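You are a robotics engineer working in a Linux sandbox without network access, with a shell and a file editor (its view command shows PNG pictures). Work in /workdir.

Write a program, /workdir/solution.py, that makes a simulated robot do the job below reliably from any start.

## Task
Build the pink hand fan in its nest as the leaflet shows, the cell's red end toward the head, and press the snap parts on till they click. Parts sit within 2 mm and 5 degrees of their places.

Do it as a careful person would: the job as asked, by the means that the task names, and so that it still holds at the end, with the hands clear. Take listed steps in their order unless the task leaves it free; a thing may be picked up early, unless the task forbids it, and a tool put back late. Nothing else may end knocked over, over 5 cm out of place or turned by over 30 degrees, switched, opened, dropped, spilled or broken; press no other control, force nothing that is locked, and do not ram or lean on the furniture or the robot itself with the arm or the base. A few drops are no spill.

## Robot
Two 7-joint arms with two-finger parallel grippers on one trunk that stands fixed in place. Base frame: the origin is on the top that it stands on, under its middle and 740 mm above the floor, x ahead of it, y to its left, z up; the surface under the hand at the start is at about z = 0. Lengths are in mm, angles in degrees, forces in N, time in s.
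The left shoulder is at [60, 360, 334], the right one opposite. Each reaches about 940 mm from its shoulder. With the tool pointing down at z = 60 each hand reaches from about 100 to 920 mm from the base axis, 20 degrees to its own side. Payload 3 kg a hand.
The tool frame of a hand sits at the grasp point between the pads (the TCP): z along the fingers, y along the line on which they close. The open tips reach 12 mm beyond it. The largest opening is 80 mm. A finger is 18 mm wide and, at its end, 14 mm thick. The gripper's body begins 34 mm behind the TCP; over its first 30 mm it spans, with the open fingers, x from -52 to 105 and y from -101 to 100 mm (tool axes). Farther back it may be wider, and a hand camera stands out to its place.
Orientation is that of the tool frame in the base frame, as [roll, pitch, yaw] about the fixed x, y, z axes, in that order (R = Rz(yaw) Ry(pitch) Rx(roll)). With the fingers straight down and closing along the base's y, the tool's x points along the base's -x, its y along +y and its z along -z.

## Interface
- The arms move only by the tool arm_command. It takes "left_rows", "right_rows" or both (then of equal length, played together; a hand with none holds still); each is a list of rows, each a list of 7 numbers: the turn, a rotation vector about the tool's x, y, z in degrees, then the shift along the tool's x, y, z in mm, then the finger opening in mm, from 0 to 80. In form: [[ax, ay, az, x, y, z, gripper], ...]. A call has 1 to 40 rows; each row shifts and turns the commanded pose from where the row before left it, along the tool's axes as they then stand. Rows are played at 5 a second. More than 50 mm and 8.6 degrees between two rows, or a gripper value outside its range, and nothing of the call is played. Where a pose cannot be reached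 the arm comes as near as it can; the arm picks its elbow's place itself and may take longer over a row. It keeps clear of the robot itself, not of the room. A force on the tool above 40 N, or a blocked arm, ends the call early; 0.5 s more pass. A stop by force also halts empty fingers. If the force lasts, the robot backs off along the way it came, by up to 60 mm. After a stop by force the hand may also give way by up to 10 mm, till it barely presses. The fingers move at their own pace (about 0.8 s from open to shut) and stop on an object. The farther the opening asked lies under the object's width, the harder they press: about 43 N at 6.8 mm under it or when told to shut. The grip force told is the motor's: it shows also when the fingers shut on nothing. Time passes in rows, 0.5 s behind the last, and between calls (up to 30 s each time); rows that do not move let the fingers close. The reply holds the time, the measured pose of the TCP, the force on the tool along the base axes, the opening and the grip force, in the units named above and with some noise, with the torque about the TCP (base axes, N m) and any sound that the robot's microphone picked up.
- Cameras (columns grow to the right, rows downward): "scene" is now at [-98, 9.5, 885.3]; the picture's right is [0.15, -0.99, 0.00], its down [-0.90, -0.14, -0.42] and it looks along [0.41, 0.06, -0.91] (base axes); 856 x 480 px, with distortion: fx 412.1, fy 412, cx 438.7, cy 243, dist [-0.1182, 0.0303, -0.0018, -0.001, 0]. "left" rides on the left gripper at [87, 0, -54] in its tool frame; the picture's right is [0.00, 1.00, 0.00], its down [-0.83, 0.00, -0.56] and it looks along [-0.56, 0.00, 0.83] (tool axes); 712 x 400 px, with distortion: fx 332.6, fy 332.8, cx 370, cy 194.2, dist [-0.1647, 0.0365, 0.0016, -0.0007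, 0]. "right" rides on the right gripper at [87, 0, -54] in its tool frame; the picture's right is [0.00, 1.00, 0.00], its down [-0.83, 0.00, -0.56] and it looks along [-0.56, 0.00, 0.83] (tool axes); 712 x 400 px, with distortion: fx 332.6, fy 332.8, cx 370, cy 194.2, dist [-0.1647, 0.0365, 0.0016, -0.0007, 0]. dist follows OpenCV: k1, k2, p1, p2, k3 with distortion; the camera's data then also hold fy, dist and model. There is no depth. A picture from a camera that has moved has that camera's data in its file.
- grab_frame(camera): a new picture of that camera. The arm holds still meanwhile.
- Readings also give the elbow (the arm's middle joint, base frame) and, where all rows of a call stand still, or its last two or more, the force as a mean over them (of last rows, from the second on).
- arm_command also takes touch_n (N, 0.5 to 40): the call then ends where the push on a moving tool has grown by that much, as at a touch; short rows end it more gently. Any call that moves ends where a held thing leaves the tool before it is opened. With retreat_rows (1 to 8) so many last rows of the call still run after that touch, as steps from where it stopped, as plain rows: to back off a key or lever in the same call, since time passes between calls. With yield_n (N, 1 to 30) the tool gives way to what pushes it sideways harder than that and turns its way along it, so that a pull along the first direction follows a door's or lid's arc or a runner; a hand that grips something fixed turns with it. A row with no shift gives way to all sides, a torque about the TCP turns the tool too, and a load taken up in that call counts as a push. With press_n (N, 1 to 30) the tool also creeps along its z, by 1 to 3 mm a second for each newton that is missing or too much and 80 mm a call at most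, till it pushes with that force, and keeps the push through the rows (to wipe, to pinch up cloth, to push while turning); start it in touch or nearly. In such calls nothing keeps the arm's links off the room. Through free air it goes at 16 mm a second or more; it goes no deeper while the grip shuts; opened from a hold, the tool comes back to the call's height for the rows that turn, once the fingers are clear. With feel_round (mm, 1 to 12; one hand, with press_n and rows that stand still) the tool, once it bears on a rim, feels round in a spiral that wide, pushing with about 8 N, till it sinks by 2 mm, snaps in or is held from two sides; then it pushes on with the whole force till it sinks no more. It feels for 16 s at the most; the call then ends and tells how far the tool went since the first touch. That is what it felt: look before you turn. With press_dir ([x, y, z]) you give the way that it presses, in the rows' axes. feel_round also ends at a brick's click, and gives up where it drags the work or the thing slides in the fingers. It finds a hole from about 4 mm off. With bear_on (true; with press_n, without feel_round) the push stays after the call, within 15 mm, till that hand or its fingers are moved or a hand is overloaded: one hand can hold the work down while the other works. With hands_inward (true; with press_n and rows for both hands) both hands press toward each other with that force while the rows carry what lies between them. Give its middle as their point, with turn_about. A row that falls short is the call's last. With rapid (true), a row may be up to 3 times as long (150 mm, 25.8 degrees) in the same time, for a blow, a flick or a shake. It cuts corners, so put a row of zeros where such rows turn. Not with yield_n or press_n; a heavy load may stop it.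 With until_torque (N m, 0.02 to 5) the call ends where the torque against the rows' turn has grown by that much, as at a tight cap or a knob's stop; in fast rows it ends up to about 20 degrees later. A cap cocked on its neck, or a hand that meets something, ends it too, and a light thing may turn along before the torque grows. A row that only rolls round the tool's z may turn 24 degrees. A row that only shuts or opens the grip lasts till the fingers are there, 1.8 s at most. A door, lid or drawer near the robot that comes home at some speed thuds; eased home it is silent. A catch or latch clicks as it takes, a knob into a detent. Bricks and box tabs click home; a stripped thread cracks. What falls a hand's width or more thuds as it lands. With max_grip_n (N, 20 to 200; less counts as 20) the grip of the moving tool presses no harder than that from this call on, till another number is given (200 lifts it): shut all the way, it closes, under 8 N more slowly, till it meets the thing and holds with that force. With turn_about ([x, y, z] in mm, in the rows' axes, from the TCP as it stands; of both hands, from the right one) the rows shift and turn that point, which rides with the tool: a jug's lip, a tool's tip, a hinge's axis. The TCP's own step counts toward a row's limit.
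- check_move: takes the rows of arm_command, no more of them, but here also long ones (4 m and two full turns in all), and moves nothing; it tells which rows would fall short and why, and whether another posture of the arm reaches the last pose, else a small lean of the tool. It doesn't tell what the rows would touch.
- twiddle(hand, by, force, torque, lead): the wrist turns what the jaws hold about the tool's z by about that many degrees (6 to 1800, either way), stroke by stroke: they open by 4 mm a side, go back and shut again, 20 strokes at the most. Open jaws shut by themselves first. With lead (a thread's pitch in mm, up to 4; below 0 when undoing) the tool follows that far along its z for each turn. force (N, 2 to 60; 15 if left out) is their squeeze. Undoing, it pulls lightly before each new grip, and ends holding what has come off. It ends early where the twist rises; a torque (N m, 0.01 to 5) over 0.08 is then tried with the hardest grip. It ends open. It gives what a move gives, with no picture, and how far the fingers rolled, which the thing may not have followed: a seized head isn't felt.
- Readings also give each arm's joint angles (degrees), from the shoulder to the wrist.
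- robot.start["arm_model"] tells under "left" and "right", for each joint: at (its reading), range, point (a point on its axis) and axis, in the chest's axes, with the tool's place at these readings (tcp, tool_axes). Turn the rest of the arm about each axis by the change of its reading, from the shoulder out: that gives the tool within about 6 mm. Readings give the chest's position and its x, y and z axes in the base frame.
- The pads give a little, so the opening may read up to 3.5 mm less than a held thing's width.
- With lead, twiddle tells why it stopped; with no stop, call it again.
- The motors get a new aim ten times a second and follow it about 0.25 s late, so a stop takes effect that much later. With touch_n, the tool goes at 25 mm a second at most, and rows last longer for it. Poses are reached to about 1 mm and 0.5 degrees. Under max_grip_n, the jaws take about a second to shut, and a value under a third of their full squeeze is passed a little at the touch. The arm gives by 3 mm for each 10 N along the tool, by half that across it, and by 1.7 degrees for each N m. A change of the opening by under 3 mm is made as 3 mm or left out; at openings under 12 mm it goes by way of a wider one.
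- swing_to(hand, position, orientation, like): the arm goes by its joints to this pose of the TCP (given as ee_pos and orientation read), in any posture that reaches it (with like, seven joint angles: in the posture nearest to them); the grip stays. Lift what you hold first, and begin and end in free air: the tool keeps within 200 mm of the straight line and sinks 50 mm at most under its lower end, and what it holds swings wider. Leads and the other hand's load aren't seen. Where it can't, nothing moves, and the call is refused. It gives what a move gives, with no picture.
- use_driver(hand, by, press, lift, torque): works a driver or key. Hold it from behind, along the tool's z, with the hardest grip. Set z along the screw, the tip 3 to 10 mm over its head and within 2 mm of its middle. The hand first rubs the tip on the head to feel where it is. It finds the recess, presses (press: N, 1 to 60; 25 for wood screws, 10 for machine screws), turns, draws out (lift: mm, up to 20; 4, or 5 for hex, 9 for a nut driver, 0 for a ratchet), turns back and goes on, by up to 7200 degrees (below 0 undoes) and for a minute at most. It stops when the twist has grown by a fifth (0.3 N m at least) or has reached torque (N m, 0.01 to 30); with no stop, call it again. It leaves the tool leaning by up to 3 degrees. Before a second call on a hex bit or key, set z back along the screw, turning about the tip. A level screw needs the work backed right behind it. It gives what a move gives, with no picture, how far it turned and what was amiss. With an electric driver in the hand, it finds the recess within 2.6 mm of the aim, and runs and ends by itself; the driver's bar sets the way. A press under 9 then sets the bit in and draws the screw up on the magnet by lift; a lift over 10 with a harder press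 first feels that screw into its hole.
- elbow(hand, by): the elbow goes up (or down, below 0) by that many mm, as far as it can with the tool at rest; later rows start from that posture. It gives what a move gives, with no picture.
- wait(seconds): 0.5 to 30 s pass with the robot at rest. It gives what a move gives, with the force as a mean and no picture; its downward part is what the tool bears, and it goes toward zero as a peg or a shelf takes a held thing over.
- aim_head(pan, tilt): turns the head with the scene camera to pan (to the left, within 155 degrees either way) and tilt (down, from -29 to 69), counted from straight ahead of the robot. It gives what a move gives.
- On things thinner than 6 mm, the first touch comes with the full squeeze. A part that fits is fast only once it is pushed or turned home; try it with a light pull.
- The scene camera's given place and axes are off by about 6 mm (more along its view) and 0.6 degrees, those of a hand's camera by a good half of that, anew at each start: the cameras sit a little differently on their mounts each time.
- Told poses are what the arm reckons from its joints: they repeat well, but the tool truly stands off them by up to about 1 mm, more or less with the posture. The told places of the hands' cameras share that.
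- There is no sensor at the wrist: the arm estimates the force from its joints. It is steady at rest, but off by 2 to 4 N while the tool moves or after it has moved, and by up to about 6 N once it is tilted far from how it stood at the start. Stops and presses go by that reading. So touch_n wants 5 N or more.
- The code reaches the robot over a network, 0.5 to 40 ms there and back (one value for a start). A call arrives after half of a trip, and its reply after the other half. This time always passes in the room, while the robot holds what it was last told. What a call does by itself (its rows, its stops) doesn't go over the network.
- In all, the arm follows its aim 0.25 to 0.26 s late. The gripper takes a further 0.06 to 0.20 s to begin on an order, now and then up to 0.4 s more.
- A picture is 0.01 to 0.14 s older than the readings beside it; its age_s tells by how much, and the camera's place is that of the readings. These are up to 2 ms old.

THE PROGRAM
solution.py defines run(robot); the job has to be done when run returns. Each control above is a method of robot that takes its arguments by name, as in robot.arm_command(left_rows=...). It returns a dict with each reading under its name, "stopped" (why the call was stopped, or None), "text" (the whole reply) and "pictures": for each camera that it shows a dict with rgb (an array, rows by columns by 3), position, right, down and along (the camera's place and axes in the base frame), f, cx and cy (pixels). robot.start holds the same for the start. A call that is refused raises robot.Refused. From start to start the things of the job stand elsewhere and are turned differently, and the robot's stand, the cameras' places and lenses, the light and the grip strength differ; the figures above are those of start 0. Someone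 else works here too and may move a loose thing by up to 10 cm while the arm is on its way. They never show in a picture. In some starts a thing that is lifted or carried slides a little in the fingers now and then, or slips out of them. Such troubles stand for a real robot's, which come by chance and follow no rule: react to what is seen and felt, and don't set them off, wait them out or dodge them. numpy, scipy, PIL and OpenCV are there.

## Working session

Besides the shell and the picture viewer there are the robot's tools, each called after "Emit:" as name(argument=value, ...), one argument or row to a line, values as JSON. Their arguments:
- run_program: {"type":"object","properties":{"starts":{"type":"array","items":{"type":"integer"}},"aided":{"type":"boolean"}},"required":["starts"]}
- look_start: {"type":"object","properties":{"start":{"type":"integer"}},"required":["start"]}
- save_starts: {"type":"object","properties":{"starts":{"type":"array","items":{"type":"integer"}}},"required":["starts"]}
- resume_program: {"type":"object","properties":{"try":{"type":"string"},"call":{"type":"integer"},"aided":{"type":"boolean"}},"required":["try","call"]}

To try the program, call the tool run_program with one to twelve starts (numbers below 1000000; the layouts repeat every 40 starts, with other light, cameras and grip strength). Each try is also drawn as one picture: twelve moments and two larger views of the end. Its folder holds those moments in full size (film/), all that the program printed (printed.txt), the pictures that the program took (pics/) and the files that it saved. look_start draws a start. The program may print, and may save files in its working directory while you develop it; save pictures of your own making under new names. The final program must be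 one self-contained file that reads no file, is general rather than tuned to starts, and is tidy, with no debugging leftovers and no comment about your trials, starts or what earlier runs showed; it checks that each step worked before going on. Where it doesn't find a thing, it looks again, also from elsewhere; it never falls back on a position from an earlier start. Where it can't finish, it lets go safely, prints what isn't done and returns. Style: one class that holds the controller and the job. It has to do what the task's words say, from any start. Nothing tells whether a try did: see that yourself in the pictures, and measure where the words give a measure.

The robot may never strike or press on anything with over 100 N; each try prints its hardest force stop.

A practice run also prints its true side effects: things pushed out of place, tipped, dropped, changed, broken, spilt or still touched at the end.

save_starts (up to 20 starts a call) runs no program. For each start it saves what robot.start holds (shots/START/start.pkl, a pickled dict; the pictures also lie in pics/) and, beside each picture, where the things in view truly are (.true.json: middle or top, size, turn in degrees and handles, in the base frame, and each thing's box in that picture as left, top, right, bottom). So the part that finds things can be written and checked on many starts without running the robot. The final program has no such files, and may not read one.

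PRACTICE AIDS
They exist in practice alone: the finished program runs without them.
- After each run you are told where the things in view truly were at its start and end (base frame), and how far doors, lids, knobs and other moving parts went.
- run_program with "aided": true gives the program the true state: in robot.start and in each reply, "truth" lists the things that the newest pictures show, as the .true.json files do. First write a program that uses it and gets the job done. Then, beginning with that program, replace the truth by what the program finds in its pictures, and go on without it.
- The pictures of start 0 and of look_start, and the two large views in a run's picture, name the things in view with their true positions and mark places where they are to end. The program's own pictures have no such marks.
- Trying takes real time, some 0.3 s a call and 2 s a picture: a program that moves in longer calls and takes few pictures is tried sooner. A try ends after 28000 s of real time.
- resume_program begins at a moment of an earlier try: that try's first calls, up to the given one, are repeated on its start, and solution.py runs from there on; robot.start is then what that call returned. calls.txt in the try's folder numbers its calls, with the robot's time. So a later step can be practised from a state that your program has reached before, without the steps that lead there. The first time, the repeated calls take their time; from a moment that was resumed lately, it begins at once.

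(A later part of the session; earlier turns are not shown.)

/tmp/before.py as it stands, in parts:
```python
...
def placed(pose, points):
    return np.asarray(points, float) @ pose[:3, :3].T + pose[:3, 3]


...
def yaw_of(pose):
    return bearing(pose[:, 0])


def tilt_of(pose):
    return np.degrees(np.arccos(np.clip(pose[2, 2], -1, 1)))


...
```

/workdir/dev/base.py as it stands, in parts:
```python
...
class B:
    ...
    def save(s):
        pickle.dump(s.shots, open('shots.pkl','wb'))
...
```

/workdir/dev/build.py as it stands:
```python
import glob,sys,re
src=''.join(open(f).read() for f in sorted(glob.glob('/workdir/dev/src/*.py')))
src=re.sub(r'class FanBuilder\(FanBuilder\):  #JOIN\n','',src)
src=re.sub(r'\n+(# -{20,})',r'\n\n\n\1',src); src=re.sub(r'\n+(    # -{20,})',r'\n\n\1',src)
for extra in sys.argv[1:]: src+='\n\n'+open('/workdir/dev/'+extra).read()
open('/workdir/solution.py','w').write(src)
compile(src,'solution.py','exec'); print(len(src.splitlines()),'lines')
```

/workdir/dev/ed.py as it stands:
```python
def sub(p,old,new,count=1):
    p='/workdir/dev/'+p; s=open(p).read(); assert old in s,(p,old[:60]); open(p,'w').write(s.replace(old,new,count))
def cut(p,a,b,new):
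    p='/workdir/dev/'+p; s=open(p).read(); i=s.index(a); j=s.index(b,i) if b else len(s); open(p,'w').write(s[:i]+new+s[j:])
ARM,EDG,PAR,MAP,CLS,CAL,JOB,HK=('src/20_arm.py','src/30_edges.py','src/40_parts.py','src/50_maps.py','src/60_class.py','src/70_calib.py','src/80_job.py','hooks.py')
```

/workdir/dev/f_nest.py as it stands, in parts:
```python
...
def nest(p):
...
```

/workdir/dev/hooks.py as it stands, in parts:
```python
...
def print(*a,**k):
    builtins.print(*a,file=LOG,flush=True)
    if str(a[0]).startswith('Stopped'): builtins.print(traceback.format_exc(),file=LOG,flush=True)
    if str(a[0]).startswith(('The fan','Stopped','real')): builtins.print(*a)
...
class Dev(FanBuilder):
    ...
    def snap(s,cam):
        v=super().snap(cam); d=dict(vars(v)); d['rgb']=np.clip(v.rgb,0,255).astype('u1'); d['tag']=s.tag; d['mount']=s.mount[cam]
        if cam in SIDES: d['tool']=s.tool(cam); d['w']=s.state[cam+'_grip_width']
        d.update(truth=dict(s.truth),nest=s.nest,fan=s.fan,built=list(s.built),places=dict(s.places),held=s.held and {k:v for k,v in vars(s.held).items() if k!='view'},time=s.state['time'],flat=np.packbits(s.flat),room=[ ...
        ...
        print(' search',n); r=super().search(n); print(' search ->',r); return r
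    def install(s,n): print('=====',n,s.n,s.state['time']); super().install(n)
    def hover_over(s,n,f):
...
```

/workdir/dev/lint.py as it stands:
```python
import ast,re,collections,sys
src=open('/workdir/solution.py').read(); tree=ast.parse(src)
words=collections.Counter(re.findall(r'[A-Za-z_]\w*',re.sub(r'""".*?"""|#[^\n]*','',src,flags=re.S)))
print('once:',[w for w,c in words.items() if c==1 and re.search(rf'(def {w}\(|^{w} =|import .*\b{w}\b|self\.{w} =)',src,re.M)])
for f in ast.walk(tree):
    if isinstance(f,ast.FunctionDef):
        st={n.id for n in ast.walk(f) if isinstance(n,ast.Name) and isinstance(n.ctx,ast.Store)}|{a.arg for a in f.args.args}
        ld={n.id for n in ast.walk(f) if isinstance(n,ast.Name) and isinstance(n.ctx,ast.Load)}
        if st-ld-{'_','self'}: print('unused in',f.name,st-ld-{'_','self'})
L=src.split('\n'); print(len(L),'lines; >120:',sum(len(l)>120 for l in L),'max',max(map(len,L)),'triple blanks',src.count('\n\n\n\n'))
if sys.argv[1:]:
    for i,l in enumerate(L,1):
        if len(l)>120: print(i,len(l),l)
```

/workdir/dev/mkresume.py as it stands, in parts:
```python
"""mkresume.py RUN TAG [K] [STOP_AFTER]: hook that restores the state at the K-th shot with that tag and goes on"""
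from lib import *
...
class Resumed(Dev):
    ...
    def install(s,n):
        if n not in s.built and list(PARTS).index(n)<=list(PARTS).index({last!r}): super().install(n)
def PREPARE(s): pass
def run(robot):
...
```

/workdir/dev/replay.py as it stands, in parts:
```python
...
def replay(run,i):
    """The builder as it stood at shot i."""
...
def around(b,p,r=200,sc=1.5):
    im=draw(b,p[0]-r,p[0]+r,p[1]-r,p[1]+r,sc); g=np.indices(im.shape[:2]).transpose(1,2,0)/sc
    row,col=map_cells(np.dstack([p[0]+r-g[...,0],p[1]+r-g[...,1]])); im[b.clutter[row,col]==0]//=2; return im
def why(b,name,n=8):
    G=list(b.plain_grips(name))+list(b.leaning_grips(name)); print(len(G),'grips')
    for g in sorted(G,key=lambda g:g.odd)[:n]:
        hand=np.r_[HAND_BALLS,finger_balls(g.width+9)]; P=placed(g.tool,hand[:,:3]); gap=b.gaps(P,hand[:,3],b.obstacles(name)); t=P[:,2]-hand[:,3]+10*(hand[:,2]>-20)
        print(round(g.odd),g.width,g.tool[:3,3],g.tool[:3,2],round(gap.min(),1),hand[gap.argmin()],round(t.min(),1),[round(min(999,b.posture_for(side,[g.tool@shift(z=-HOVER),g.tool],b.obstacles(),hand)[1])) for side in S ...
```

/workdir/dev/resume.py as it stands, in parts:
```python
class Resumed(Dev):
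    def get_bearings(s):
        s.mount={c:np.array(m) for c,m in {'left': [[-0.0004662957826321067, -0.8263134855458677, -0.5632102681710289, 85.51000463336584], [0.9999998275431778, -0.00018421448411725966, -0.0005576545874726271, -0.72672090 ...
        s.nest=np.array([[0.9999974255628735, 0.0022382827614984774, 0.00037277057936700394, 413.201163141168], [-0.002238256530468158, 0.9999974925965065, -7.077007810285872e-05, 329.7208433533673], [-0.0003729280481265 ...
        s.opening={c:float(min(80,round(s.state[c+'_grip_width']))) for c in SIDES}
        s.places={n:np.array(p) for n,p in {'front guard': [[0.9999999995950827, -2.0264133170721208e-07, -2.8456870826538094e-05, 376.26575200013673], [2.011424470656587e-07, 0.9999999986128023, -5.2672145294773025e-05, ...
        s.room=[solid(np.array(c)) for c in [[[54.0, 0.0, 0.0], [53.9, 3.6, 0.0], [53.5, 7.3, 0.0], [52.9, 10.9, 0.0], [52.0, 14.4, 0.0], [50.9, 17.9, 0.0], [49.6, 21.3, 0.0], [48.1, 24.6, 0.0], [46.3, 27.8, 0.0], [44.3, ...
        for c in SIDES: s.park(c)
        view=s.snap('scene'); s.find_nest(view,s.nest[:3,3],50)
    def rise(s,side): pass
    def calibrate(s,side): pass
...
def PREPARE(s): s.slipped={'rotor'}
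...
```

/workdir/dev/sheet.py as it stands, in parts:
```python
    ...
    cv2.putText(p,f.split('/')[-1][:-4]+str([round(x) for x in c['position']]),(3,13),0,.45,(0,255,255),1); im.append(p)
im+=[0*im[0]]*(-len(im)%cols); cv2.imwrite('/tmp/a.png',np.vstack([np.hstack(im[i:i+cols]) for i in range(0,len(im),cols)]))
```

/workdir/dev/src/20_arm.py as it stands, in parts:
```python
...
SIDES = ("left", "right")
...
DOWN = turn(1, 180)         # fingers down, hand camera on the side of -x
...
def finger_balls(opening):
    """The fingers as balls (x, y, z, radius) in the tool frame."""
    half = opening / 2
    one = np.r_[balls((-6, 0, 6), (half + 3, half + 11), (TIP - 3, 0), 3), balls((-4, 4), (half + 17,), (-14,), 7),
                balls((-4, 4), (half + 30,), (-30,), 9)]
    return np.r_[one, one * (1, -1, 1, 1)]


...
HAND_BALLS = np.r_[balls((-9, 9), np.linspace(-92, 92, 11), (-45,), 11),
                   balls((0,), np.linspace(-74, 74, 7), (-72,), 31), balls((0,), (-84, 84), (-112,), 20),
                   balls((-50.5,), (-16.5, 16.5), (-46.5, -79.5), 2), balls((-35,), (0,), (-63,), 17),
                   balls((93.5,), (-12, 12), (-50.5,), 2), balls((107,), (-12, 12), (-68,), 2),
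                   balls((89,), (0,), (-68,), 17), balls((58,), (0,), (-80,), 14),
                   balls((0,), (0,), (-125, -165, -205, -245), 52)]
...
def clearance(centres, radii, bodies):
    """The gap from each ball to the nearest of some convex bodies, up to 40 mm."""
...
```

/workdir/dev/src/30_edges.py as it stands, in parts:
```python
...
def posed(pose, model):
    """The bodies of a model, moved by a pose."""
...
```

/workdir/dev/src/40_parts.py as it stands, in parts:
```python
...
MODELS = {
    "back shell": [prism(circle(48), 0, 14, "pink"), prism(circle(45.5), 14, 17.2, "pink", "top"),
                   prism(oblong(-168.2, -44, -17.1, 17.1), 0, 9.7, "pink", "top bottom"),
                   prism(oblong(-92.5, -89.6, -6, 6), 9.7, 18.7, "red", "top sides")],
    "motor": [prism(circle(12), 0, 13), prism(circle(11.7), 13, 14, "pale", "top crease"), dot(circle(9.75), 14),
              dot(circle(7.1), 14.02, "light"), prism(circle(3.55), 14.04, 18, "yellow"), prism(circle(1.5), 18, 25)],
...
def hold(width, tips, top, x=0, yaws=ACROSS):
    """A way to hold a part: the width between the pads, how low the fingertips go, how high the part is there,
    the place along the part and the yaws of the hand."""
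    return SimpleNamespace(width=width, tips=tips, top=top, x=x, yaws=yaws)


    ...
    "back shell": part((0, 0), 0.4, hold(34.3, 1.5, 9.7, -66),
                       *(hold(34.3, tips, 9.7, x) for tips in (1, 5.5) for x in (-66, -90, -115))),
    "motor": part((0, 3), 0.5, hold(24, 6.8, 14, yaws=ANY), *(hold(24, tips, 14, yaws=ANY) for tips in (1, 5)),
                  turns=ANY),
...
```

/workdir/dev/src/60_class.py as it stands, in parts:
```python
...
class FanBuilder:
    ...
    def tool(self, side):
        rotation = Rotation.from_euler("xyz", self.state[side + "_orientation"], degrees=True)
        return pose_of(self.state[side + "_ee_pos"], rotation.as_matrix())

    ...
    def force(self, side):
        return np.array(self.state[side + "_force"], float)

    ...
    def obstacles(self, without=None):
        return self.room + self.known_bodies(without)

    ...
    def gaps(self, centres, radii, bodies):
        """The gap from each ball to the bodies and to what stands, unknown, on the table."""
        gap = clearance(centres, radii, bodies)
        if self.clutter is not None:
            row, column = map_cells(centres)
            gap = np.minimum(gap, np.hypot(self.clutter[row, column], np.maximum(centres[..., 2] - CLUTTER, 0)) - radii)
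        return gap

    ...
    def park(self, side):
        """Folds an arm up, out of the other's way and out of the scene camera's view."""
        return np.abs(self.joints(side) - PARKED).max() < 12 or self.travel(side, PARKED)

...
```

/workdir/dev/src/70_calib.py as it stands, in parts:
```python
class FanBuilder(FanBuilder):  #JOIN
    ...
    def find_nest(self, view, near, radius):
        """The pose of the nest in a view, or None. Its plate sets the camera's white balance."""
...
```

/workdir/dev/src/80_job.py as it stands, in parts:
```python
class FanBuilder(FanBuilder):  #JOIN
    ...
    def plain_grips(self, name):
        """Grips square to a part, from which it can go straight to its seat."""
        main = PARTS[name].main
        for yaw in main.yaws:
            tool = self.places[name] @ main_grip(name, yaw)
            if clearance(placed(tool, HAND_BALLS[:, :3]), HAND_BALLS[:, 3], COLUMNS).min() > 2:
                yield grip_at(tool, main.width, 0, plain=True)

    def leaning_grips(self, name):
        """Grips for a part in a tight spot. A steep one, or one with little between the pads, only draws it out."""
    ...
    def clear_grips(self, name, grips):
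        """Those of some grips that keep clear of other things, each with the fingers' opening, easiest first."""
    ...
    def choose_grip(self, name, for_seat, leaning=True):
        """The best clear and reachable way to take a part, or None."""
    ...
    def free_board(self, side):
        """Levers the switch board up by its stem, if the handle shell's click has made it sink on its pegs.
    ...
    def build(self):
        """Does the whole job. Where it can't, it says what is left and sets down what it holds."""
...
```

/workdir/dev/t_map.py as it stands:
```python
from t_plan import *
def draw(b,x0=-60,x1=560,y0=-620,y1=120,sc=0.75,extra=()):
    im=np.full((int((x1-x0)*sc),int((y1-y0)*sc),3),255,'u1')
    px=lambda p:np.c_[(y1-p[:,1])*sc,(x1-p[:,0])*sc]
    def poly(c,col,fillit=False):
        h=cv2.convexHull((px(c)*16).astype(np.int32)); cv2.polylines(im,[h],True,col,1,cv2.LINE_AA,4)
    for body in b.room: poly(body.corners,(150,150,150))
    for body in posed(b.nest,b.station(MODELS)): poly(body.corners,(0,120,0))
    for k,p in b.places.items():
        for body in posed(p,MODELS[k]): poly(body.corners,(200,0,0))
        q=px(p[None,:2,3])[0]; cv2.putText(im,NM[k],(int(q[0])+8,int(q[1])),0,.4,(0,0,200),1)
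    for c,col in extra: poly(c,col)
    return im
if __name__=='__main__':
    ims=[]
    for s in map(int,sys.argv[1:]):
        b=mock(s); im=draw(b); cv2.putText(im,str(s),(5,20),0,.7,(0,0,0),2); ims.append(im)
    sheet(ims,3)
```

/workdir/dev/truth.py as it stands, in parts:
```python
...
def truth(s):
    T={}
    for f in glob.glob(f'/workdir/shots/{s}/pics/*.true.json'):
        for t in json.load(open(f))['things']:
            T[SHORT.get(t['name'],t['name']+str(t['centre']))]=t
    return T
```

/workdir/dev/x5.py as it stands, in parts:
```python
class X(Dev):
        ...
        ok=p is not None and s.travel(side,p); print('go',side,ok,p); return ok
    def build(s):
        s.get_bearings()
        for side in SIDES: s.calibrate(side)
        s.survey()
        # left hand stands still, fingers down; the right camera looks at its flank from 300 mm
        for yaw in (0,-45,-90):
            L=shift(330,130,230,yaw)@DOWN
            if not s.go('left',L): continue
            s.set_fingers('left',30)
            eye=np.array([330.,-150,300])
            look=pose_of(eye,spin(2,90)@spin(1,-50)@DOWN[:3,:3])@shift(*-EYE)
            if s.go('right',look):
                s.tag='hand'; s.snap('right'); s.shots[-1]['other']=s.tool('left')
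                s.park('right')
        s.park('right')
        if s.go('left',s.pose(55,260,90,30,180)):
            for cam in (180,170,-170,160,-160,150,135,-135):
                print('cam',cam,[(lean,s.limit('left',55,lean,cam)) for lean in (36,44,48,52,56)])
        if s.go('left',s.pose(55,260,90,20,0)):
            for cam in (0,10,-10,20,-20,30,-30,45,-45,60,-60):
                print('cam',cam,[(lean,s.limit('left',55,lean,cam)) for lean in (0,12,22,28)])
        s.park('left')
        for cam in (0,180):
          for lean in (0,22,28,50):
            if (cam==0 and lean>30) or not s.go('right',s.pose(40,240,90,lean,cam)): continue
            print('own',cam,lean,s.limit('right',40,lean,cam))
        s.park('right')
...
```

```bash
cd /workdir/dev; python mkresume.py 071_start310 "gauge pressed"; cat >> hooks.py <<'E'
class Dev(Dev):
    def gauge_stem(s,side,over):
        s.tag='gauge'; r=super().gauge_stem(side,over); t,u=s.truth.get('switch board'),s.truth.get('back shell')
        print('GAUGE',round(r[1],1),s.force(side),t and (np.subtract(t['centre'],u['centre'])[:2]+(12,0),t['yaw']-u['yaw'],t['tilt'],t['foot_top_z'],u['centre'],u['tilt'],'WEDGED' if t['foot_top_z'][0]<24 or t['tilt']>0 else '')); return r
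E
python - <<'E'
s=open('hooks.py').read()
s=s.replace("def install(s,n): print('=====',n,s.n,s.state['time']); super().install(n)","def install(s,n): print('=====',n,s.n,s.state['time']); return super().install(n)")
open('hooks.py','w').write(s)
s=open('mkresume.py').read()
s=s.replace("index({last!r}): super().install(n)","index({last!r}): return super().install(n)")
open('mkresume.py','w').write(s)
s=open('resume.py').read()
s=s.replace("        for c in SIDES: s.park(c)\n        view=s.snap('scene'); s.find_nest(view,s.nest[:3,3],50)\n","")
s=s.replace("def PREPARE(s): pass","""    def build(s):
        s.get_bearings(); side=min(SIDES,key=lambda c:norm(s.tool(c)[:3,3]-s.nest[:3,3])); s.free_board(side); print('The fan',side,s.robot.start['time'])
""")
open('resume.py','w').write(s)
E
cd ..; python dev/build.py hooks.py resume.py; python dev/lint.py all | tail -5
```

```text
['back shell', 'motor', 'clamp ring', 'rotor', 'front guard', 'badge', 'cell', 'switch board', 'handle shell'] 571.0 {'left': [0.94, 1.0, 1.14], 'right': [0.92, 1.0, 1.15]}
2038 lines
2017 1398         s.nest=np.array([[0.9999989555592119, 0.001292285216324019, -0.0006472089346356878, 413.5833523385166], [-0.0012925179116565141, 0.9999991001689246, -0.0003592475320034207, 130.5824989623684], [0.0006467441019823538, 0.00036008368593126977, 0.9999997260308653, 4.232072623625965e-05], [0.0, 0.0, 0.0, 1.0]]); s.nest_for={c:np.array(m) for c,m in {'left': [[0.9999999928938743, -3.3867479056750994e-08, 0.00011921514210314155, 413.0398378914556], [4.3025484008170545e-08, 0.9999999970494089, -7.681914045226948e-05, 129.84879788582413], [-0.00011921513914971706, 7.681914503567027e-05, 0.9999999899432848, 3.295079661415543e-05], [0.0, 0.0, 0.0, 1.0]], 'right': [[0.9999989555592119, 0.001292285216324019, -0.0006472089346356878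, 413.5833523385166], [-0.0012925179116565141, 0.9999991001689246, -0.0003592475320034207, 130.5824989623684], [0.0006467441019823538, 0.00036008368593126977, 0.9999997260308653, 4.232072623625965e-05], [0.0, 0.0, 0.0, 1.0]]}.items()}; s.fan=np.array([[0.9999983050871898, 0.0018411389208441095, -5.497466840161745e-06, 0.30031908718382283], [-0.0018411389198954788, 0.9999983051022867, 1.7761353803546483e-07, 0.19567038791697655], [5.497784533715505e-06, -1.674916368360183e-07, 0.9999999999848733, 9.999554613314933], [0.0, 0.0, 0.0, 1.0]]); s.built=['back shell', 'motor', 'clamp ring', 'rotor', 'front guard', 'badge', 'cell', 'switch board', 'handle shell']
2019 664         s.places={n:np.array(p) for n,p in {'push button': [[0.9999999999781105, 2.2807512693737128e-08, -6.6165224395232706e-06, 431.267402524565], [-2.2836139757296965e-08, 0.9999999999906399, -4.326599864842292e-06, -66.84036031885648], [6.616522340782435e-06, 4.326600015842923e-06, 0.999999999968751, -0.06741179367374074], [0.0, 0.0, 0.0, 1.0]], 'cell rest': [[0.999927176299065, 0.012068220140115642, 1.2697563198501233e-05, 290.8919979932188], [-0.012068220182490496, 0.99992717637384, 3.2659310350866023e-06, -34.80820690728004], [-1.2657224541211848e-05, -3.4189301863622887e-06, 0.9999999999140528, -0.07824097243410696], [0.0, 0.0, 0.0, 1.0]]}.items()}
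2020 11568         s.room=[solid(np.array(c)) for c in [[[54.0, 0.0, 0.0], [53.9, 3.6, 0.0], [53.5, 7.3, 0.0], [52.9, 10.9, 0.0], [52.0, 14.4, 0.0], [50.9, 17.9, 0.0], [49.6, 21.3, 0.0], [48.1, 24.6, 0.0], [46.3, 27.8, 0.0], [44.3, 30.8, 0.0], [42.1, 33.8, 0.0], [39.8, 36.5, 0.0], [37.2, 39.1, 0.0], [34.5, 41.6, 0.0], [31.6, 43.8, 0.0], [28.6, 45.8, 0.0], [25.4, 47.7, 0.0], [22.1, 49.3, 0.0], [18.8, 50.6, 0.0], [15.3, 51.8, 0.0], [11.8, 52.7, 0.0], [8.2, 53.4, 0.0], [4.6, 53.8, 0.0], [0.9, 54.0, 0.0], [-2.7, 53.9, 0.0], [-6.4, 53.6, 0.0], [-10.0, 53.1, 0.0], [-13.5, 52.3, 0.0], [-17.0, 51.2, 0.0], [-20.5, 50.0, 0.0], [-23.8, 48.5, 0.0], [-27.0, 46.8, 0.0], [-30.1, 44.8, 0.0], [-33.1, 42.7, 0.0], [-35.9, 40.4, 0.0], [-38.5, 37.9, 0.0], [-41.0, 35.2, 0.0], [-43.3, 32.3, 0.0], [-45.3, 29.3, 0.0], [-47.2, 26.2, 0.0], [-48.9, 23.0, 0.0], [-50.3, 19.6, 0.0], [-51.5, 16.2, 0.0], [-52.5, 12.7, 0.0], [-53.2, 9.1, 0.0], [-53.7, 5.5, 0.0], [-54.0, 1.8, 0.0], [-54.0, -1.8, 0.0], [-53.7, -5.5, 0.0], [-53.2, -9.1, 0.0], [-52.5, -12.7, 0.0], [-51.5, -16.2, 0.0], [-50.3, -19.6, 0.0], [-48.9, -23.0, 0.0], [-47.2, -26.2, 0.0], [-45.3, -29.3, 0.0], [-43.3, -32.3, 0.0], [-41.0, -35.2, 0.0], [-38.5, -37.9, 0.0], [-35.9, -40.4, 0.0], [-33.1, -42.7, 0.0], [-30.1, -44.8, 0.0], [-27.0, -46.8, 0.0], [-23.8, -48.5, 0.0], [-20.5, -50.0, 0.0], [-17.0, -51.2, 0.0], [-13.5, -52.3, 0.0], [-10.0, -53.1, 0.0], [-6.4, -53.6, 0.0], [-2.7, -53.9, 0.0], [0.9, -54.0, 0.0], [4.6, -53.8, 0.0], [8.2, -53.4, 0.0], [11.8, -52.7, 0.0], [15.3, -51.8, 0.0], [18.8, -50.6, 0.0], [22.1, -49.3, 0.0], [25.4, -47.7, 0.0], [28.6, -45.8, 0.0], [31.6, -43.8, 0.0], [34.5, -41.6, 0.0], [37.2, -39.1, 0.0], [39.8, -36.5, 0.0], [42.1, -33.8, 0.0], [44.3, -30.8, 0.0], [46.3, -27.8, 0.0], [48.1, -24.6, 0.0], [49.6, -21.3, 0.0], [50.9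, -17.9, 0.0], [52.0, -14.4, 0.0], [52.9, -10.9, 0.0], [53.5, -7.3, 0.0], [53.9, -3.6, 0.0], [54.0, 0.0, 47.0], [53.9, 3.6, 47.0], [53.5, 7.3, 47.0], [52.9, 10.9, 47.0], [52.0, 14.4, 47.0], [50.9, 17.9, 47.0], [49.6, 21.3, 47.0], [48.1, 24.6, 47.0], [46.3, 27.8, 47.0], [44.3, 30.8, 47.0], [42.1, 33.8, 47.0], [39.8, 36.5, 47.0], [37.2, 39.1, 47.0], [34.5, 41.6, 47.0], [31.6, 43.8, 47.0], [28.6, 45.8, 47.0], [25.4, 47.7, 47.0], [22.1, 49.3, 47.0], [18.8, 50.6, 47.0], [15.3, 51.8, 47.0], [11.8, 52.7, 47.0], [8.2, 53.4, 47.0], [4.6, 53.8, 47.0], [0.9, 54.0, 47.0], [-2.7, 53.9, 47.0], [-6.4, 53.6, 47.0], [-10.0, 53.1, 47.0], [-13.5, 52.3, 47.0], [-17.0, 51.2, 47.0], [-20.5, 50.0, 47.0], [-23.8, 48.5, 47.0], [-27.0, 46.8, 47.0], [-30.1, 44.8, 47.0], [-33.1, 42.7, 47.0], [-35.9, 40.4, 47.0], [-38.5, 37.9, 47.0], [-41.0, 35.2, 47.0], [-43.3, 32.3, 47.0], [-45.3, 29.3, 47.0], [-47.2, 26.2, 47.0], [-48.9, 23.0, 47.0], [-50.3, 19.6, 47.0], [-51.5, 16.2, 47.0], [-52.5, 12.7, 47.0], [-53.2, 9.1, 47.0], [-53.7, 5.5, 47.0], [-54.0, 1.8, 47.0], [-54.0, -1.8, 47.0], [-53.7, -5.5, 47.0], [-53.2, -9.1, 47.0], [-52.5, -12.7, 47.0], [-51.5, -16.2, 47.0], [-50.3, -19.6, 47.0], [-48.9, -23.0, 47.0], [-47.2, -26.2, 47.0], [-45.3, -29.3, 47.0], [-43.3, -32.3, 47.0], [-41.0, -35.2, 47.0], [-38.5, -37.9, 47.0], [-35.9, -40.4, 47.0], [-33.1, -42.7, 47.0], [-30.1, -44.8, 47.0], [-27.0, -46.8, 47.0], [-23.8, -48.5, 47.0], [-20.5, -50.0, 47.0], [-17.0, -51.2, 47.0], [-13.5, -52.3, 47.0], [-10.0, -53.1, 47.0], [-6.4, -53.6, 47.0], [-2.7, -53.9, 47.0], [0.9, -54.0, 47.0], [4.6, -53.8, 47.0], [8.2, -53.4, 47.0], [11.8, -52.7, 47.0], [15.3, -51.8, 47.0], [18.8, -50.6, 47.0], [22.1, -49.3, 47.0], [25.4, -47.7, 47.0], [28.6, -45.8, 47.0], [31.6, -43.8, 47.0], [34.5, -41.6, 47.0], [37.2, -39.1, 47.0], [39.8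, -36.5, 47.0], [42.1, -33.8, 47.0], [44.3, -30.8, 47.0], [46.3, -27.8, 47.0], [48.1, -24.6, 47.0], [49.6, -21.3, 47.0], [50.9, -17.9, 47.0], [52.0, -14.4, 47.0], [52.9, -10.9, 47.0], [53.5, -7.3, 47.0], [53.9, -3.6, 47.0]], [[-45.0, -36.0, 47.0], [45.0, -36.0, 47.0], [45.0, 36.0, 47.0], [-45.0, 36.0, 47.0], [-45.0, -36.0, 87.0], [45.0, -36.0, 87.0], [45.0, 36.0, 87.0], [-45.0, 36.0, 87.0]], [[-130.0, -28.0, 87.0], [76.0, -28.0, 87.0], [76.0, 28.0, 87.0], [-130.0, 28.0, 87.0], [-130.0, -28.0, 110.0], [76.0, -28.0, 110.0], [76.0, 28.0, 110.0], [-130.0, 28.0, 110.0]], [[20.9, 0.0, 62.4], [20.6, 3.1, 62.4], [20.0, 6.1, 62.3], [18.9, 8.9, 62.2], [17.4, 11.6, 62.0], [15.5, 14.0, 61.8], [13.3, 16.1, 61.5], [10.9, 17.9, 61.2], [8.2, 19.3, 60.9], [5.3, 20.3, 60.6], [2.3, 20.9, 60.3], [-0.8, 21.0, 59.9], [-3.8, 20.7, 59.6], [-6.7, 19.9, 59.2], [-9.5, 18.7, 58.9], [-12.1, 17.1, 58.6], [-14.5, 15.1, 58.3], [-16.5, 12.8, 58.1], [-18.2, 10.3, 57.9], [-19.5, 7.5, 57.8], [-20.4, 4.6, 57.7], [-20.8, 1.5, 57.6], [-20.8, -1.5, 57.6], [-20.4, -4.6, 57.7], [-19.5, -7.5, 57.8], [-18.2, -10.3, 57.9], [-16.5, -12.8, 58.1], [-14.5, -15.1, 58.3], [-12.1, -17.1, 58.6], [-9.5, -18.7, 58.9], [-6.7, -19.9, 59.2], [-3.8, -20.7, 59.6], [-0.8, -21.0, 59.9], [2.3, -20.9, 60.3], [5.3, -20.3, 60.6], [8.2, -19.3, 60.9], [10.9, -17.9, 61.2], [13.3, -16.1, 61.5], [15.5, -14.0, 61.8], [17.4, -11.6, 62.0], [18.9, -8.9, 62.2], [20.0, -6.1, 62.3], [20.6, -3.1, 62.4], [-76.5, 0.0, 916.8], [-76.7, 3.1, 916.8], [-77.4, 6.1, 916.7], [-78.5, 8.9, 916.6], [-80.0, 11.6, 916.5], [-81.8, 14.0, 916.2], [-84.0, 16.1, 916.0], [-86.5, 17.9, 915.7], [-89.2, 19.3, 915.4], [-92.1, 20.3, 915.1], [-95.1, 20.9, 914.7], [-98.1, 21.0, 914.4], [-101.1, 20.7, 914.0], [-104.1, 19.9, 913.7], [-106.9, 18.7, 913.4], [-109.5, 17.1, 913.1],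 [-111.8, 15.1, 912.8], [-113.9, 12.8, 912.6], [-115.6, 10.3, 912.4], [-116.8, 7.5, 912.3], [-117.7, 4.6, 912.2], [-118.2, 1.5, 912.1], [-118.2, -1.5, 912.1], [-117.7, -4.6, 912.2], [-116.8, -7.5, 912.3], [-115.6, -10.3, 912.4], [-113.9, -12.8, 912.6], [-111.8, -15.1, 912.8], [-109.5, -17.1, 913.1], [-106.9, -18.7, 913.4], [-104.1, -19.9, 913.7], [-101.1, -20.7, 914.0], [-98.1, -21.0, 914.4], [-95.1, -20.9, 914.7], [-92.1, -20.3, 915.1], [-89.2, -19.3, 915.4], [-86.5, -17.9, 915.7], [-84.0, -16.1, 916.0], [-81.8, -14.0, 916.2], [-80.0, -11.6, 916.5], [-78.5, -8.9, 916.6], [-77.4, -6.1, 916.7], [-76.7, -3.1, 916.8]], [[132.0, 360.0, 0.0], [128.5, 382.2, 0.0], [118.2, 402.3, 0.0], [102.3, 418.2, 0.0], [82.2, 428.5, 0.0], [60.0, 432.0, 0.0], [37.8, 428.5, 0.0], [17.7, 418.2, 0.0], [1.8, 402.3, 0.0], [-8.5, 382.2, 0.0], [-12.0, 360.0, 0.0], [-8.5, 337.8, 0.0], [1.8, 317.7, 0.0], [17.7, 301.8, 0.0], [37.8, 291.5, 0.0], [60.0, 288.0, 0.0], [82.2, 291.5, 0.0], [102.3, 301.8, 0.0], [118.2, 317.7, 0.0], [128.5, 337.8, 0.0], [64.0, 456.0, 0.0], [64.0, 264.0, 0.0], [-90.0, 432.0, 0.0], [-90.0, 288.0, 0.0], [132.0, 360.0, 8.0], [128.5, 382.2, 8.0], [118.2, 402.3, 8.0], [102.3, 418.2, 8.0], [82.2, 428.5, 8.0], [60.0, 432.0, 8.0], [37.8, 428.5, 8.0], [17.7, 418.2, 8.0], [1.8, 402.3, 8.0], [-8.5, 382.2, 8.0], [-12.0, 360.0, 8.0], [-8.5, 337.8, 8.0], [1.8, 317.7, 8.0], [17.7, 301.8, 8.0], [37.8, 291.5, 8.0], [60.0, 288.0, 8.0], [82.2, 291.5, 8.0], [102.3, 301.8, 8.0], [118.2, 317.7, 8.0], [128.5, 337.8, 8.0], [64.0, 456.0, 8.0], [64.0, 264.0, 8.0], [-90.0, 432.0, 8.0], [-90.0, 288.0, 8.0], [118.0, 360.0, 142.0], [115.1, 378.1, 142.0], [106.7, 394.4, 142.0], [93.6, 407.2, 142.0], [77.2, 415.4, 142.0], [59.1, 418.0, 142.0], [41.0, 414.8, 142.0], [24.9, 406.2, 142.0], [12.2, 392.9, 142.0],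 [4.3, 376.3, 142.0], [2.0, 358.2, 142.0], [5.5, 340.2, 142.0], [14.4, 324.1, 142.0], [27.9, 311.7, 142.0], [44.5, 304.1, 142.0], [62.8, 302.1, 142.0], [80.7, 305.8, 142.0], [96.6, 315.0, 142.0], [108.8, 328.6, 142.0], [116.1, 345.4, 142.0], [-80.0, 305.0, 100.0], [60.0, 305.0, 100.0], [60.0, 415.0, 100.0], [-80.0, 415.0, 100.0]], [[118.0, 360.0, 142.0], [115.1, 378.1, 142.0], [106.7, 394.4, 142.0], [93.6, 407.2, 142.0], [77.2, 415.4, 142.0], [59.1, 418.0, 142.0], [41.0, 414.8, 142.0], [24.9, 406.2, 142.0], [12.2, 392.9, 142.0], [4.3, 376.3, 142.0], [2.0, 358.2, 142.0], [5.5, 340.2, 142.0], [14.4, 324.1, 142.0], [27.9, 311.7, 142.0], [44.5, 304.1, 142.0], [62.8, 302.1, 142.0], [80.7, 305.8, 142.0], [96.6, 315.0, 142.0], [108.8, 328.6, 142.0], [116.1, 345.4, 142.0], [5.0, 230.0, 290.0], [115.0, 230.0, 290.0], [115.0, 490.0, 290.0], [5.0, 490.0, 290.0], [5.0, 230.0, 395.0], [115.0, 230.0, 395.0], [115.0, 490.0, 395.0], [5.0, 490.0, 395.0]], [[132.0, -360.0, 0.0], [128.5, -337.8, 0.0], [118.2, -317.7, 0.0], [102.3, -301.8, 0.0], [82.2, -291.5, 0.0], [60.0, -288.0, 0.0], [37.8, -291.5, 0.0], [17.7, -301.8, 0.0], [1.8, -317.7, 0.0], [-8.5, -337.8, 0.0], [-12.0, -360.0, 0.0], [-8.5, -382.2, 0.0], [1.8, -402.3, 0.0], [17.7, -418.2, 0.0], [37.8, -428.5, 0.0], [60.0, -432.0, 0.0], [82.2, -428.5, 0.0], [102.3, -418.2, 0.0], [118.2, -402.3, 0.0], [128.5, -382.2, 0.0], [64.0, -264.0, 0.0], [64.0, -456.0, 0.0], [-90.0, -288.0, 0.0], [-90.0, -432.0, 0.0], [132.0, -360.0, 8.0], [128.5, -337.8, 8.0], [118.2, -317.7, 8.0], [102.3, -301.8, 8.0], [82.2, -291.5, 8.0], [60.0, -288.0, 8.0], [37.8, -291.5, 8.0], [17.7, -301.8, 8.0], [1.8, -317.7, 8.0], [-8.5, -337.8, 8.0], [-12.0, -360.0, 8.0], [-8.5, -382.2, 8.0], [1.8, -402.3, 8.0], [17.7, -418.2, 8.0], [37.8, -428.5, 8.0], [60.0, -432.0, 8.0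], [82.2, -428.5, 8.0], [102.3, -418.2, 8.0], [118.2, -402.3, 8.0], [128.5, -382.2, 8.0], [64.0, -264.0, 8.0], [64.0, -456.0, 8.0], [-90.0, -288.0, 8.0], [-90.0, -432.0, 8.0], [118.0, -360.0, 142.0], [115.1, -341.9, 142.0], [106.7, -325.6, 142.0], [93.6, -312.8, 142.0], [77.2, -304.6, 142.0], [59.1, -302.0, 142.0], [41.0, -305.2, 142.0], [24.9, -313.8, 142.0], [12.2, -327.1, 142.0], [4.3, -343.7, 142.0], [2.0, -361.8, 142.0], [5.5, -379.8, 142.0], [14.4, -395.9, 142.0], [27.9, -408.3, 142.0], [44.5, -415.9, 142.0], [62.8, -417.9, 142.0], [80.7, -414.2, 142.0], [96.6, -405.0, 142.0], [108.8, -391.4, 142.0], [116.1, -374.6, 142.0], [-80.0, -415.0, 100.0], [60.0, -415.0, 100.0], [60.0, -305.0, 100.0], [-80.0, -305.0, 100.0]], [[118.0, -360.0, 142.0], [115.1, -341.9, 142.0], [106.7, -325.6, 142.0], [93.6, -312.8, 142.0], [77.2, -304.6, 142.0], [59.1, -302.0, 142.0], [41.0, -305.2, 142.0], [24.9, -313.8, 142.0], [12.2, -327.1, 142.0], [4.3, -343.7, 142.0], [2.0, -361.8, 142.0], [5.5, -379.8, 142.0], [14.4, -395.9, 142.0], [27.9, -408.3, 142.0], [44.5, -415.9, 142.0], [62.8, -417.9, 142.0], [80.7, -414.2, 142.0], [96.6, -405.0, 142.0], [108.8, -391.4, 142.0], [116.1, -374.6, 142.0], [5.0, -490.0, 290.0], [115.0, -490.0, 290.0], [115.0, -230.0, 290.0], [5.0, -230.0, 290.0], [5.0, -490.0, 395.0], [115.0, -490.0, 395.0], [115.0, -230.0, 395.0], [5.0, -230.0, 395.0]], [[733.9, -1869.8, -0.5], [2411.0, -1872.0, 0.6], [2416.2, 2128.0, 2.0], [739.1, 2130.2, 0.9], [733.0, -1870.4, 1499.5], [2410.0, -1872.5, 1500.6], [2415.2, 2127.5, 1502.0], [738.1, 2129.6, 1500.9]], [[-1585.6, 742.0, -1.1], [2414.4, 736.8, 1.5], [2416.2, 2128.0, 2.0], [-1583.8, 2133.2, -0.6], [-1586.6, 741.5, 1498.9], [2413.4, 736.3, 1501.5], [2415.2, 2127.5, 1502.0], [-1584.8, 2132.6, 1499.4]], [[-1589.0, -1866.8, -2.0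], [-73.7, -1868.8, -1.0], [-68.6, 2131.2, 0.4], [-1583.8, 2133.2, -0.6], [-1589.0, -1866.8, 18.0], [-73.8, -1868.8, 19.0], [-68.6, 2131.2, 20.4], [-1583.8, 2133.2, 19.4]], [[514.3, -128.6, 0.1], [712.3, -128.8, 0.1], [606.3, -128.7, 271.1], [623.3, -128.7, 271.1], [514.9, 301.4, 0.1], [712.9, 301.2, 0.1], [606.9, 301.3, 271.1], [623.9, 301.3, 271.1]], [[487.1, -1004.5, -0.4], [705.1, -1004.8, -0.2], [578.9, -1004.7, 290.7], [615.9, -1004.8, 290.7], [487.7, -534.5, -0.2], [705.7, -534.8, -0.0], [579.5, -534.7, 290.9], [616.5, -534.8, 290.9]]]]; s.leaflet=np.array([[0.9999991646980257, 0.0012925181819724593, 0.0, 519.5832061168062], [-0.0012925181819724593, 0.9999991646980257, 0.0, 86.40154645473649], [0.0, 0.0, 1.0, 0.0905864950037658], [0.0, 0.0, 0.0, 1.0]])
2027 154         s.get_bearings(); side=min(SIDES,key=lambda c:norm(s.tool(c)[:3,3]-s.nest[:3,3])); s.free_board(side); print('The fan',side,s.robot.start['time'])
2038 125     finally: pickle.dump(x.shots,open('shots.pkl','wb')); print('real',round(time.time()-t),'cpu',round(time.process_time()))
```

Emit:
resume_program(
  try="071_start310",
  call=437,
  aided=true,
)

```text
start 310: the program ran to its end; ended at 590 s after 20 calls; force stops 0; side effects: none; picture: runs/072_start310/film.png
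truly, at the start (base frame, mm): fan back shell middle [313.0, 295.0, 10.0], turned -90.0 degrees; switch board middle [267.0, -243.0, 10.0], turned -28.0 degrees; motor clamp ring middle [367.0, -191.0, 5.0], turned 55.0 degrees; six-bladed rotor middle [219.0, -269.0, 7.0], turned -67.0 degrees; front guard middle [320.0, 547.0, 16.0], turned 104.0 degrees; guard badge middle [154.0, 39.0, 5.0], turned -160.0 degrees; rechargeable cell middle [453.0, 3.0, 9.0], turned 148.0 degrees; handle shell middle [290.0, 402.0, 9.0], turned -75.0 degrees; push button middle [431.0, -67.0, 5.0], turned -94.0 degrees; hand fan leaflet middle [617.0, 89.0, 133.0], turned -88.0 degrees; unfinished fan middle [381.0, -363.0, 34.0], turned -93.0 degrees; unfinished fan middle [466.0, -447.0, 34.0], turned -87.0 degrees
truly, at the end (base frame, mm): fan back shell middle [352.0, 130.0, 20.0], turned -90.0 degrees; switch board middle [340.0, 130.0, 34.0], turned -90.0 degrees; motor clamp ring middle [412.0, 130.0, 24.0], turned 55.0 degrees; six-bladed rotor middle [412.0, 130.0, 37.0], turned 29.0 degrees; front guard middle [412.0, 130.0, 40.0], turned 64.0 degrees; guard badge middle [412.0, 130.0, 53.0], turned 34.0 degrees; handle shell middle [304.0, 130.0, 29.0], turned -90.0 degrees; push button middle [431.0, -67.0, 5.0], turned -94.0 degrees; cell rest middle [288.0, -35.0, 9.0], turned -90.0 degrees; hand fan leaflet middle [617.0, 89.0, 133.0], turned -88.0 degrees
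The fan left 571.0
real 15 cpu 1
```

```bash
cd /workdir; cat runs/072_start310/log.txt | cut -c1-200
```

```text
GAUGE 2.4 [-1.1 -0.3  0.6] (array([-2.,  1.]), 0.0, 1, [23.0, 44.0], [353.0, 130.0, 20.0], 0, 'WEDGED')
 lower 0.1 [[-0.1, -0.6, 0.7], [-0.5, -0.5, -0.1], [0.3, 0.2, 1.1]] [-1.   0.4  2.1] 10
GAUGE 0.3 [0.6 1.1 1.7] (array([0., 0.]), 0.0, 0, [24.0, 44.0], [352.0, 130.0, 20.0], 0, '')
The fan left 571.0
real 15 cpu 1
```

```bash
cd /workdir/dev; cat > t_tmp.py <<'E'
from replay import *
b,S=replay('071_start307',21)
name='back shell'
print({n:p[:3,3].round() for n,p in b.places.items()}, b.nest[:3,3], b.leaflet[:3,3])
why(b,name,12)
G=list(b.plain_grips(name))+list(b.leaning_grips(name))
C=b.clear_grips(name,G); print(len(C))
im=around(b,b.places[name][:3,3],250,1.6)
from PIL import Image
a=Image.fromarray(im); h=Image.fromarray(S[21].rgb); W=Image.new('RGB',(a.width+h.width,max(a.height,h.height))); W.paste(a,(0,0)); W.paste(h,(a.width,0)); W.save('/tmp/a.png')
E
python t_tmp.py | cut -c1-250
```

```text
{'front guard': array([511., 818.,  -0.]), 'rotor': array([555., 118.,  -0.]), 'badge': array([165., 140.,  -0.]), 'cell rest': array([207., 266.,  -0.]), 'clamp ring': array([355.,  18.,  -0.]), 'push button': array([347., 248.,  -0.]), 'cell': arra
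125 grips
0 34.3 [465.09 492.28  26.27] [ 0.01 -0.11 -0.99] -17.3 [ -9. -92. -45.  11.] 23.1 [999, 999]
0 34.3 [465.09 492.28  26.27] [ 0.01 -0.11 -0.99] -17.3 [  9.  92. -45.  11.] 23.1 [999, 999]
18 34.3 [465.27 493.46  27.24] [-0.01 -0.21 -0.98] -18.6 [ -9. -92. -45.  11.] 24.0 [999, 999]
18 34.3 [465.27 493.46  27.24] [-0.01 -0.21 -0.98] -18.6 [  9.  92. -45.  11.] 24.0 [999, 999]
18 34.3 [465.18 490.93  25.84] [ 0.  0. -1.] -17.8 [ -9. -92. -45.  11.] 23.6 [999, 999]
18 34.3 [465.18 490.93  25.84] [-0. -0. -1.] -17.8 [  9.  92. -45.  11.] 23.6 [999, 999]
28 34.3 [465.15 491.41  30.32] [ 0.  0. -1.] -16.3 [ -9. -92. -45.  11.] 28.1 [999, 999]
28 34.3 [465.15 491.41  30.32] [-0. -0. -1.] -16.3 [  9.  92. -45.  11.] 28.1 [999, 999]
42 34.3 [464.4  469.61  29.78] [-0.01 -0.21 -0.98] -17.0 [ -9. -92. -45.  11.] 26.5 [999, 999]
42 34.3 [464.4  469.61  29.78] [-0.01 -0.21 -0.98] -17.0 [  9.  92. -45.  11.] 26.5 [999, 999]
42 34.3 [464.3  467.08  28.39] [ 0.  0. -1.] -16.1 [ -9. -92. -45.  11.] 26.2 [999, 999]
42 34.3 [464.3  467.08  28.39] [-0. -0. -1.] -16.1 [  9.  92. -45.  11.] 26.2 [999, 999]
0Traceback (most recent call last):
    typemode, rawmode, color_modes = _fromarray_typemap[typekey]
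                                     ~~~~~~~~~~~~~~~~~~^^^^^^^^^
KeyError: ((1, 1, 3), '<f4')

The above exception was the direct cause of the following exception:

Traceback (most recent call last):
  File "/workdir/dev/t_tmp.py", line 10, in <module>
    a=Image.fromarray(im); h=Image.fromarray(S[21].rgb); W=Image.new('RGB',(a.width+h.width,max(a.height,h.height))); W.paste(a,(0,0)); W.paste(h,(a.width,0)); W.save('/tmp/a.png')
                             ~~~~~~~~~~~~~~~^^^^^^^^^^^
TypeError: Cannot handle this data type: (1, 1, 3), <f4
```

View /tmp/a.png

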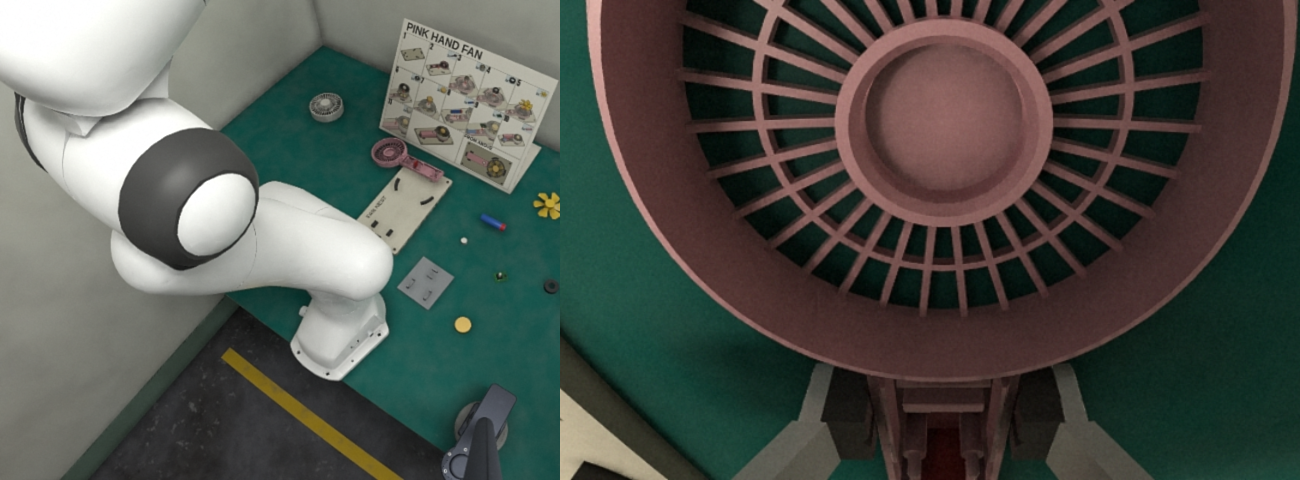

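```bash
cd /workdir/dev; cat > /tmp/e.py <<'E'
from ed import *
sub(PAR,'''for x in (-66, -90, -115))),
''','''for x in (-66, -90, -115)),
                       hold(31, 3.8, 8, yaws=range(30, 360, 60))),
''')
E
./ee; cat > t_tmp.py <<'E'
from replay import *
b,S=replay('071_start307',21)
name='back shell'
G=list(b.plain_grips(name))+list(b.leaning_grips(name))
C=b.clear_grips(name,G); print(len(C))
for g in C[:6]: print(round(g.cost),g.width,g.tool[:3,3].round(1),round(yaw_of(g.tool@DOWN)),round(tilt_of(g.tool@DOWN)),g.opening)
g=b.choose_grip(name,True); print(g and (g.side,g.cost,g.tool[:3,3],g.posture))
E
python t_tmp.py | cut -c1-250; sed -n 1,30p x_top.py | cut -c1-220
```

```text
0
None
class Top(Dev):
    want=more=None
    def toppling(s,name):
        pose,body,tilt=s.places[name],MODELS[name][int(name=='switch board')].corners,tilt_of(s.places[name])
        along=pose[:3,0]*max(0,np.ptp(body[:,0])/2-20)
        if tilt>30: headings=[bearing(pose[:3,2])]
        elif PARTS[name].round: headings=range(0,360,45)
        else: headings=[yaw_of(pose)+s.way]
        for heading,flip,(first,last) in product(headings,(0,180),((48,-33),(-33,48),(42,-48),(-48,42),(48,-42),(-42,48))):
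            for sign in ((1,-1) if along.any() and tilt<30 else (1,)):
                frame=shift(yaw=heading)
                middle=placed(pose,body.mean(0))+along*sign*np.sign(along@(frame[:3,0]+(0,0,1)))
                tips=max(1.3,0.5+8*np.sin(np.radians(abs(first))))
                depth=min(5,(middle[2]-tips)/np.cos(np.radians(first)))
                tool=shift(*middle,heading+flip)@DOWN@turn(1,first)@shift(z=depth-TIP)
                p=pose@shift(yaw=yaw_of(inv(pose)@tool@DOWN)) if PARTS[name].round and name not in TURNS and tilt<65 else pose
                rest=grounded(DOWN@turn(1,last)@inv(tool)@p,MODELS[name])
                hand=np.r_[HAND_BALLS+(0,0,0,3),finger_balls(0)]
                fall=max(0,(hand[:,3]-placed(rest@inv(p)@tool,hand[:,:3])[:,2]).max())
                if depth>-1 and fall<6 and abs(tilt_of(rest)-s.want)<25 and (not along.any() or abs(first-last)==90):
                    rest=shift(*-placed(rest,body.mean(0))[:2],fall)@rest
                    yield grip_at(tool,np.ptp(placed(inv(frame)@p,body)[:,1]),abs(tilt_of(rest)-s.want)+10*fall,rest=rest)
    def plain_grips(s,n): return s.toppling(n) if s.want else super().plain_grips(n)
    def leaning_grips(s,n): return () if s.want else super().leaning_grips(n)
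    def righting_grips(s,n): return s.toppling(n) if s.want else super().righting_grips(n)
    def is_handy(s,n,places):
        if not s.more: return True if s.want else super().is_handy(n,places)
        now=s.want,s.places; s.want,s.places=s.more,places; g=s.choose_grip(n,False,leaning=False); s.want,s.places=now; return g is not None and g.cost<250
    def tell(s,n,what):
        t=s.truth.get(n); print('#####',what,n,'true',t and (t['centre'],t['tilt'],t['yaw']),'mine',n in s.places and (placed(s.places[n],MODELS[n][0].corners.mean(0)).round(1),round(tilt_of(s.places[n]))))
```

```bash
cd /workdir/dev; cat > t_tmp.py <<'E'
from replay import *
b,S=replay('071_start307',21)
name='back shell'
G=[g for g in b.leaning_grips(name) if g.width==31]
itself=posed(b.places[name],MODELS[name])
for g in sorted(G,key=lambda g:g.odd)[:24]:
    hand=np.r_[HAND_BALLS,finger_balls(g.width+9)]; P=placed(g.tool,hand[:,:3]); gap=b.gaps(P,hand[:,3],b.obstacles(name)); gap2=clearance(P,hand[:,3],b.obstacles(name)); t=P[:,2]-hand[:,3]+10*(hand[:,2]>-20)
    print(round(g.odd),round(yaw_of(g.tool@DOWN)),g.tool[:3,2].round(2),round(gap.min(),1),round(gap2.min(),1),hand[gap.argmin()],P[gap.argmin()].round(),round(t.min(),1),clearance(P[:len(HAND_BALLS)],HAND_BALLS[:,3],itself).min().round(1))
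print(b.leaflet[:3,3]); print([ (bd.corners.min(0).round(),bd.corners.max(0).round()) for bd in b.room[8:]])
E
python t_tmp.py | cut -c1-450
```

```text
174 178 [-0.  0. -1.] -19.2 -19.2 [107. -12. -68.   2.] [575. 565.  90.] 19.4 21.1
174 -62 [ 0. -0. -1.] -14.8 -14.8 [ -9.  92. -45.  11.] [553. 592.  67.] 19.4 28.4
174 -122 [-0. -0. -1.] -12.3 -12.3 [  9.  92. -45.  11.] [550. 516.  67.] 19.4 27.1
174 58 [ 0.  0. -1.] -12.3 -12.3 [ -9. -92. -45.  11.] [550. 516.  67.] 19.4 27.1
174 118 [-0.  0. -1.] -14.8 -14.8 [  9. -92. -45.  11.] [553. 592.  67.] 19.4 28.4
174 -2 [ 0. -0. -1.] -9.0 -9.0 [ -6.  -31.    9.2   3. ] [472. 526.  12.] 19.4 21.1
225 -62 [ 0.1  -0.18 -0.98] -8.7 -8.7 [ -9.  92. -45.  11.] [547. 603.  69.] 19.8 29.8
225 118 [ 0.1  -0.18 -0.98] -8.7 -8.7 [  9. -92. -45.  11.] [547. 603.  69.] 19.8 29.8
229 58 [-0.11 -0.18 -0.98] -18.6 -18.6 [ -9. -92. -45.  11.] [556. 525.  65.] 19.8 28.2
229 -122 [-0.11 -0.18 -0.98] -18.6 -18.6 [  9.  92. -45.  11.] [556. 525.  65.] 19.8 28.2
[531.17 430.09   0.01]
[(array([  735., -1573.,    -0.]), array([2416., 2430., 1500.])), (array([-1586.,  1036.,    -0.]), array([2416., 2434., 1500.])), (array([-1590., -1569.,    -0.]), array([ -68., 2434.,   20.])), (array([526., 215.,   0.]), array([725., 645., 271.])), (array([ 486., -705.,   -0.]), array([ 705., -235.,  291.]))]
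```

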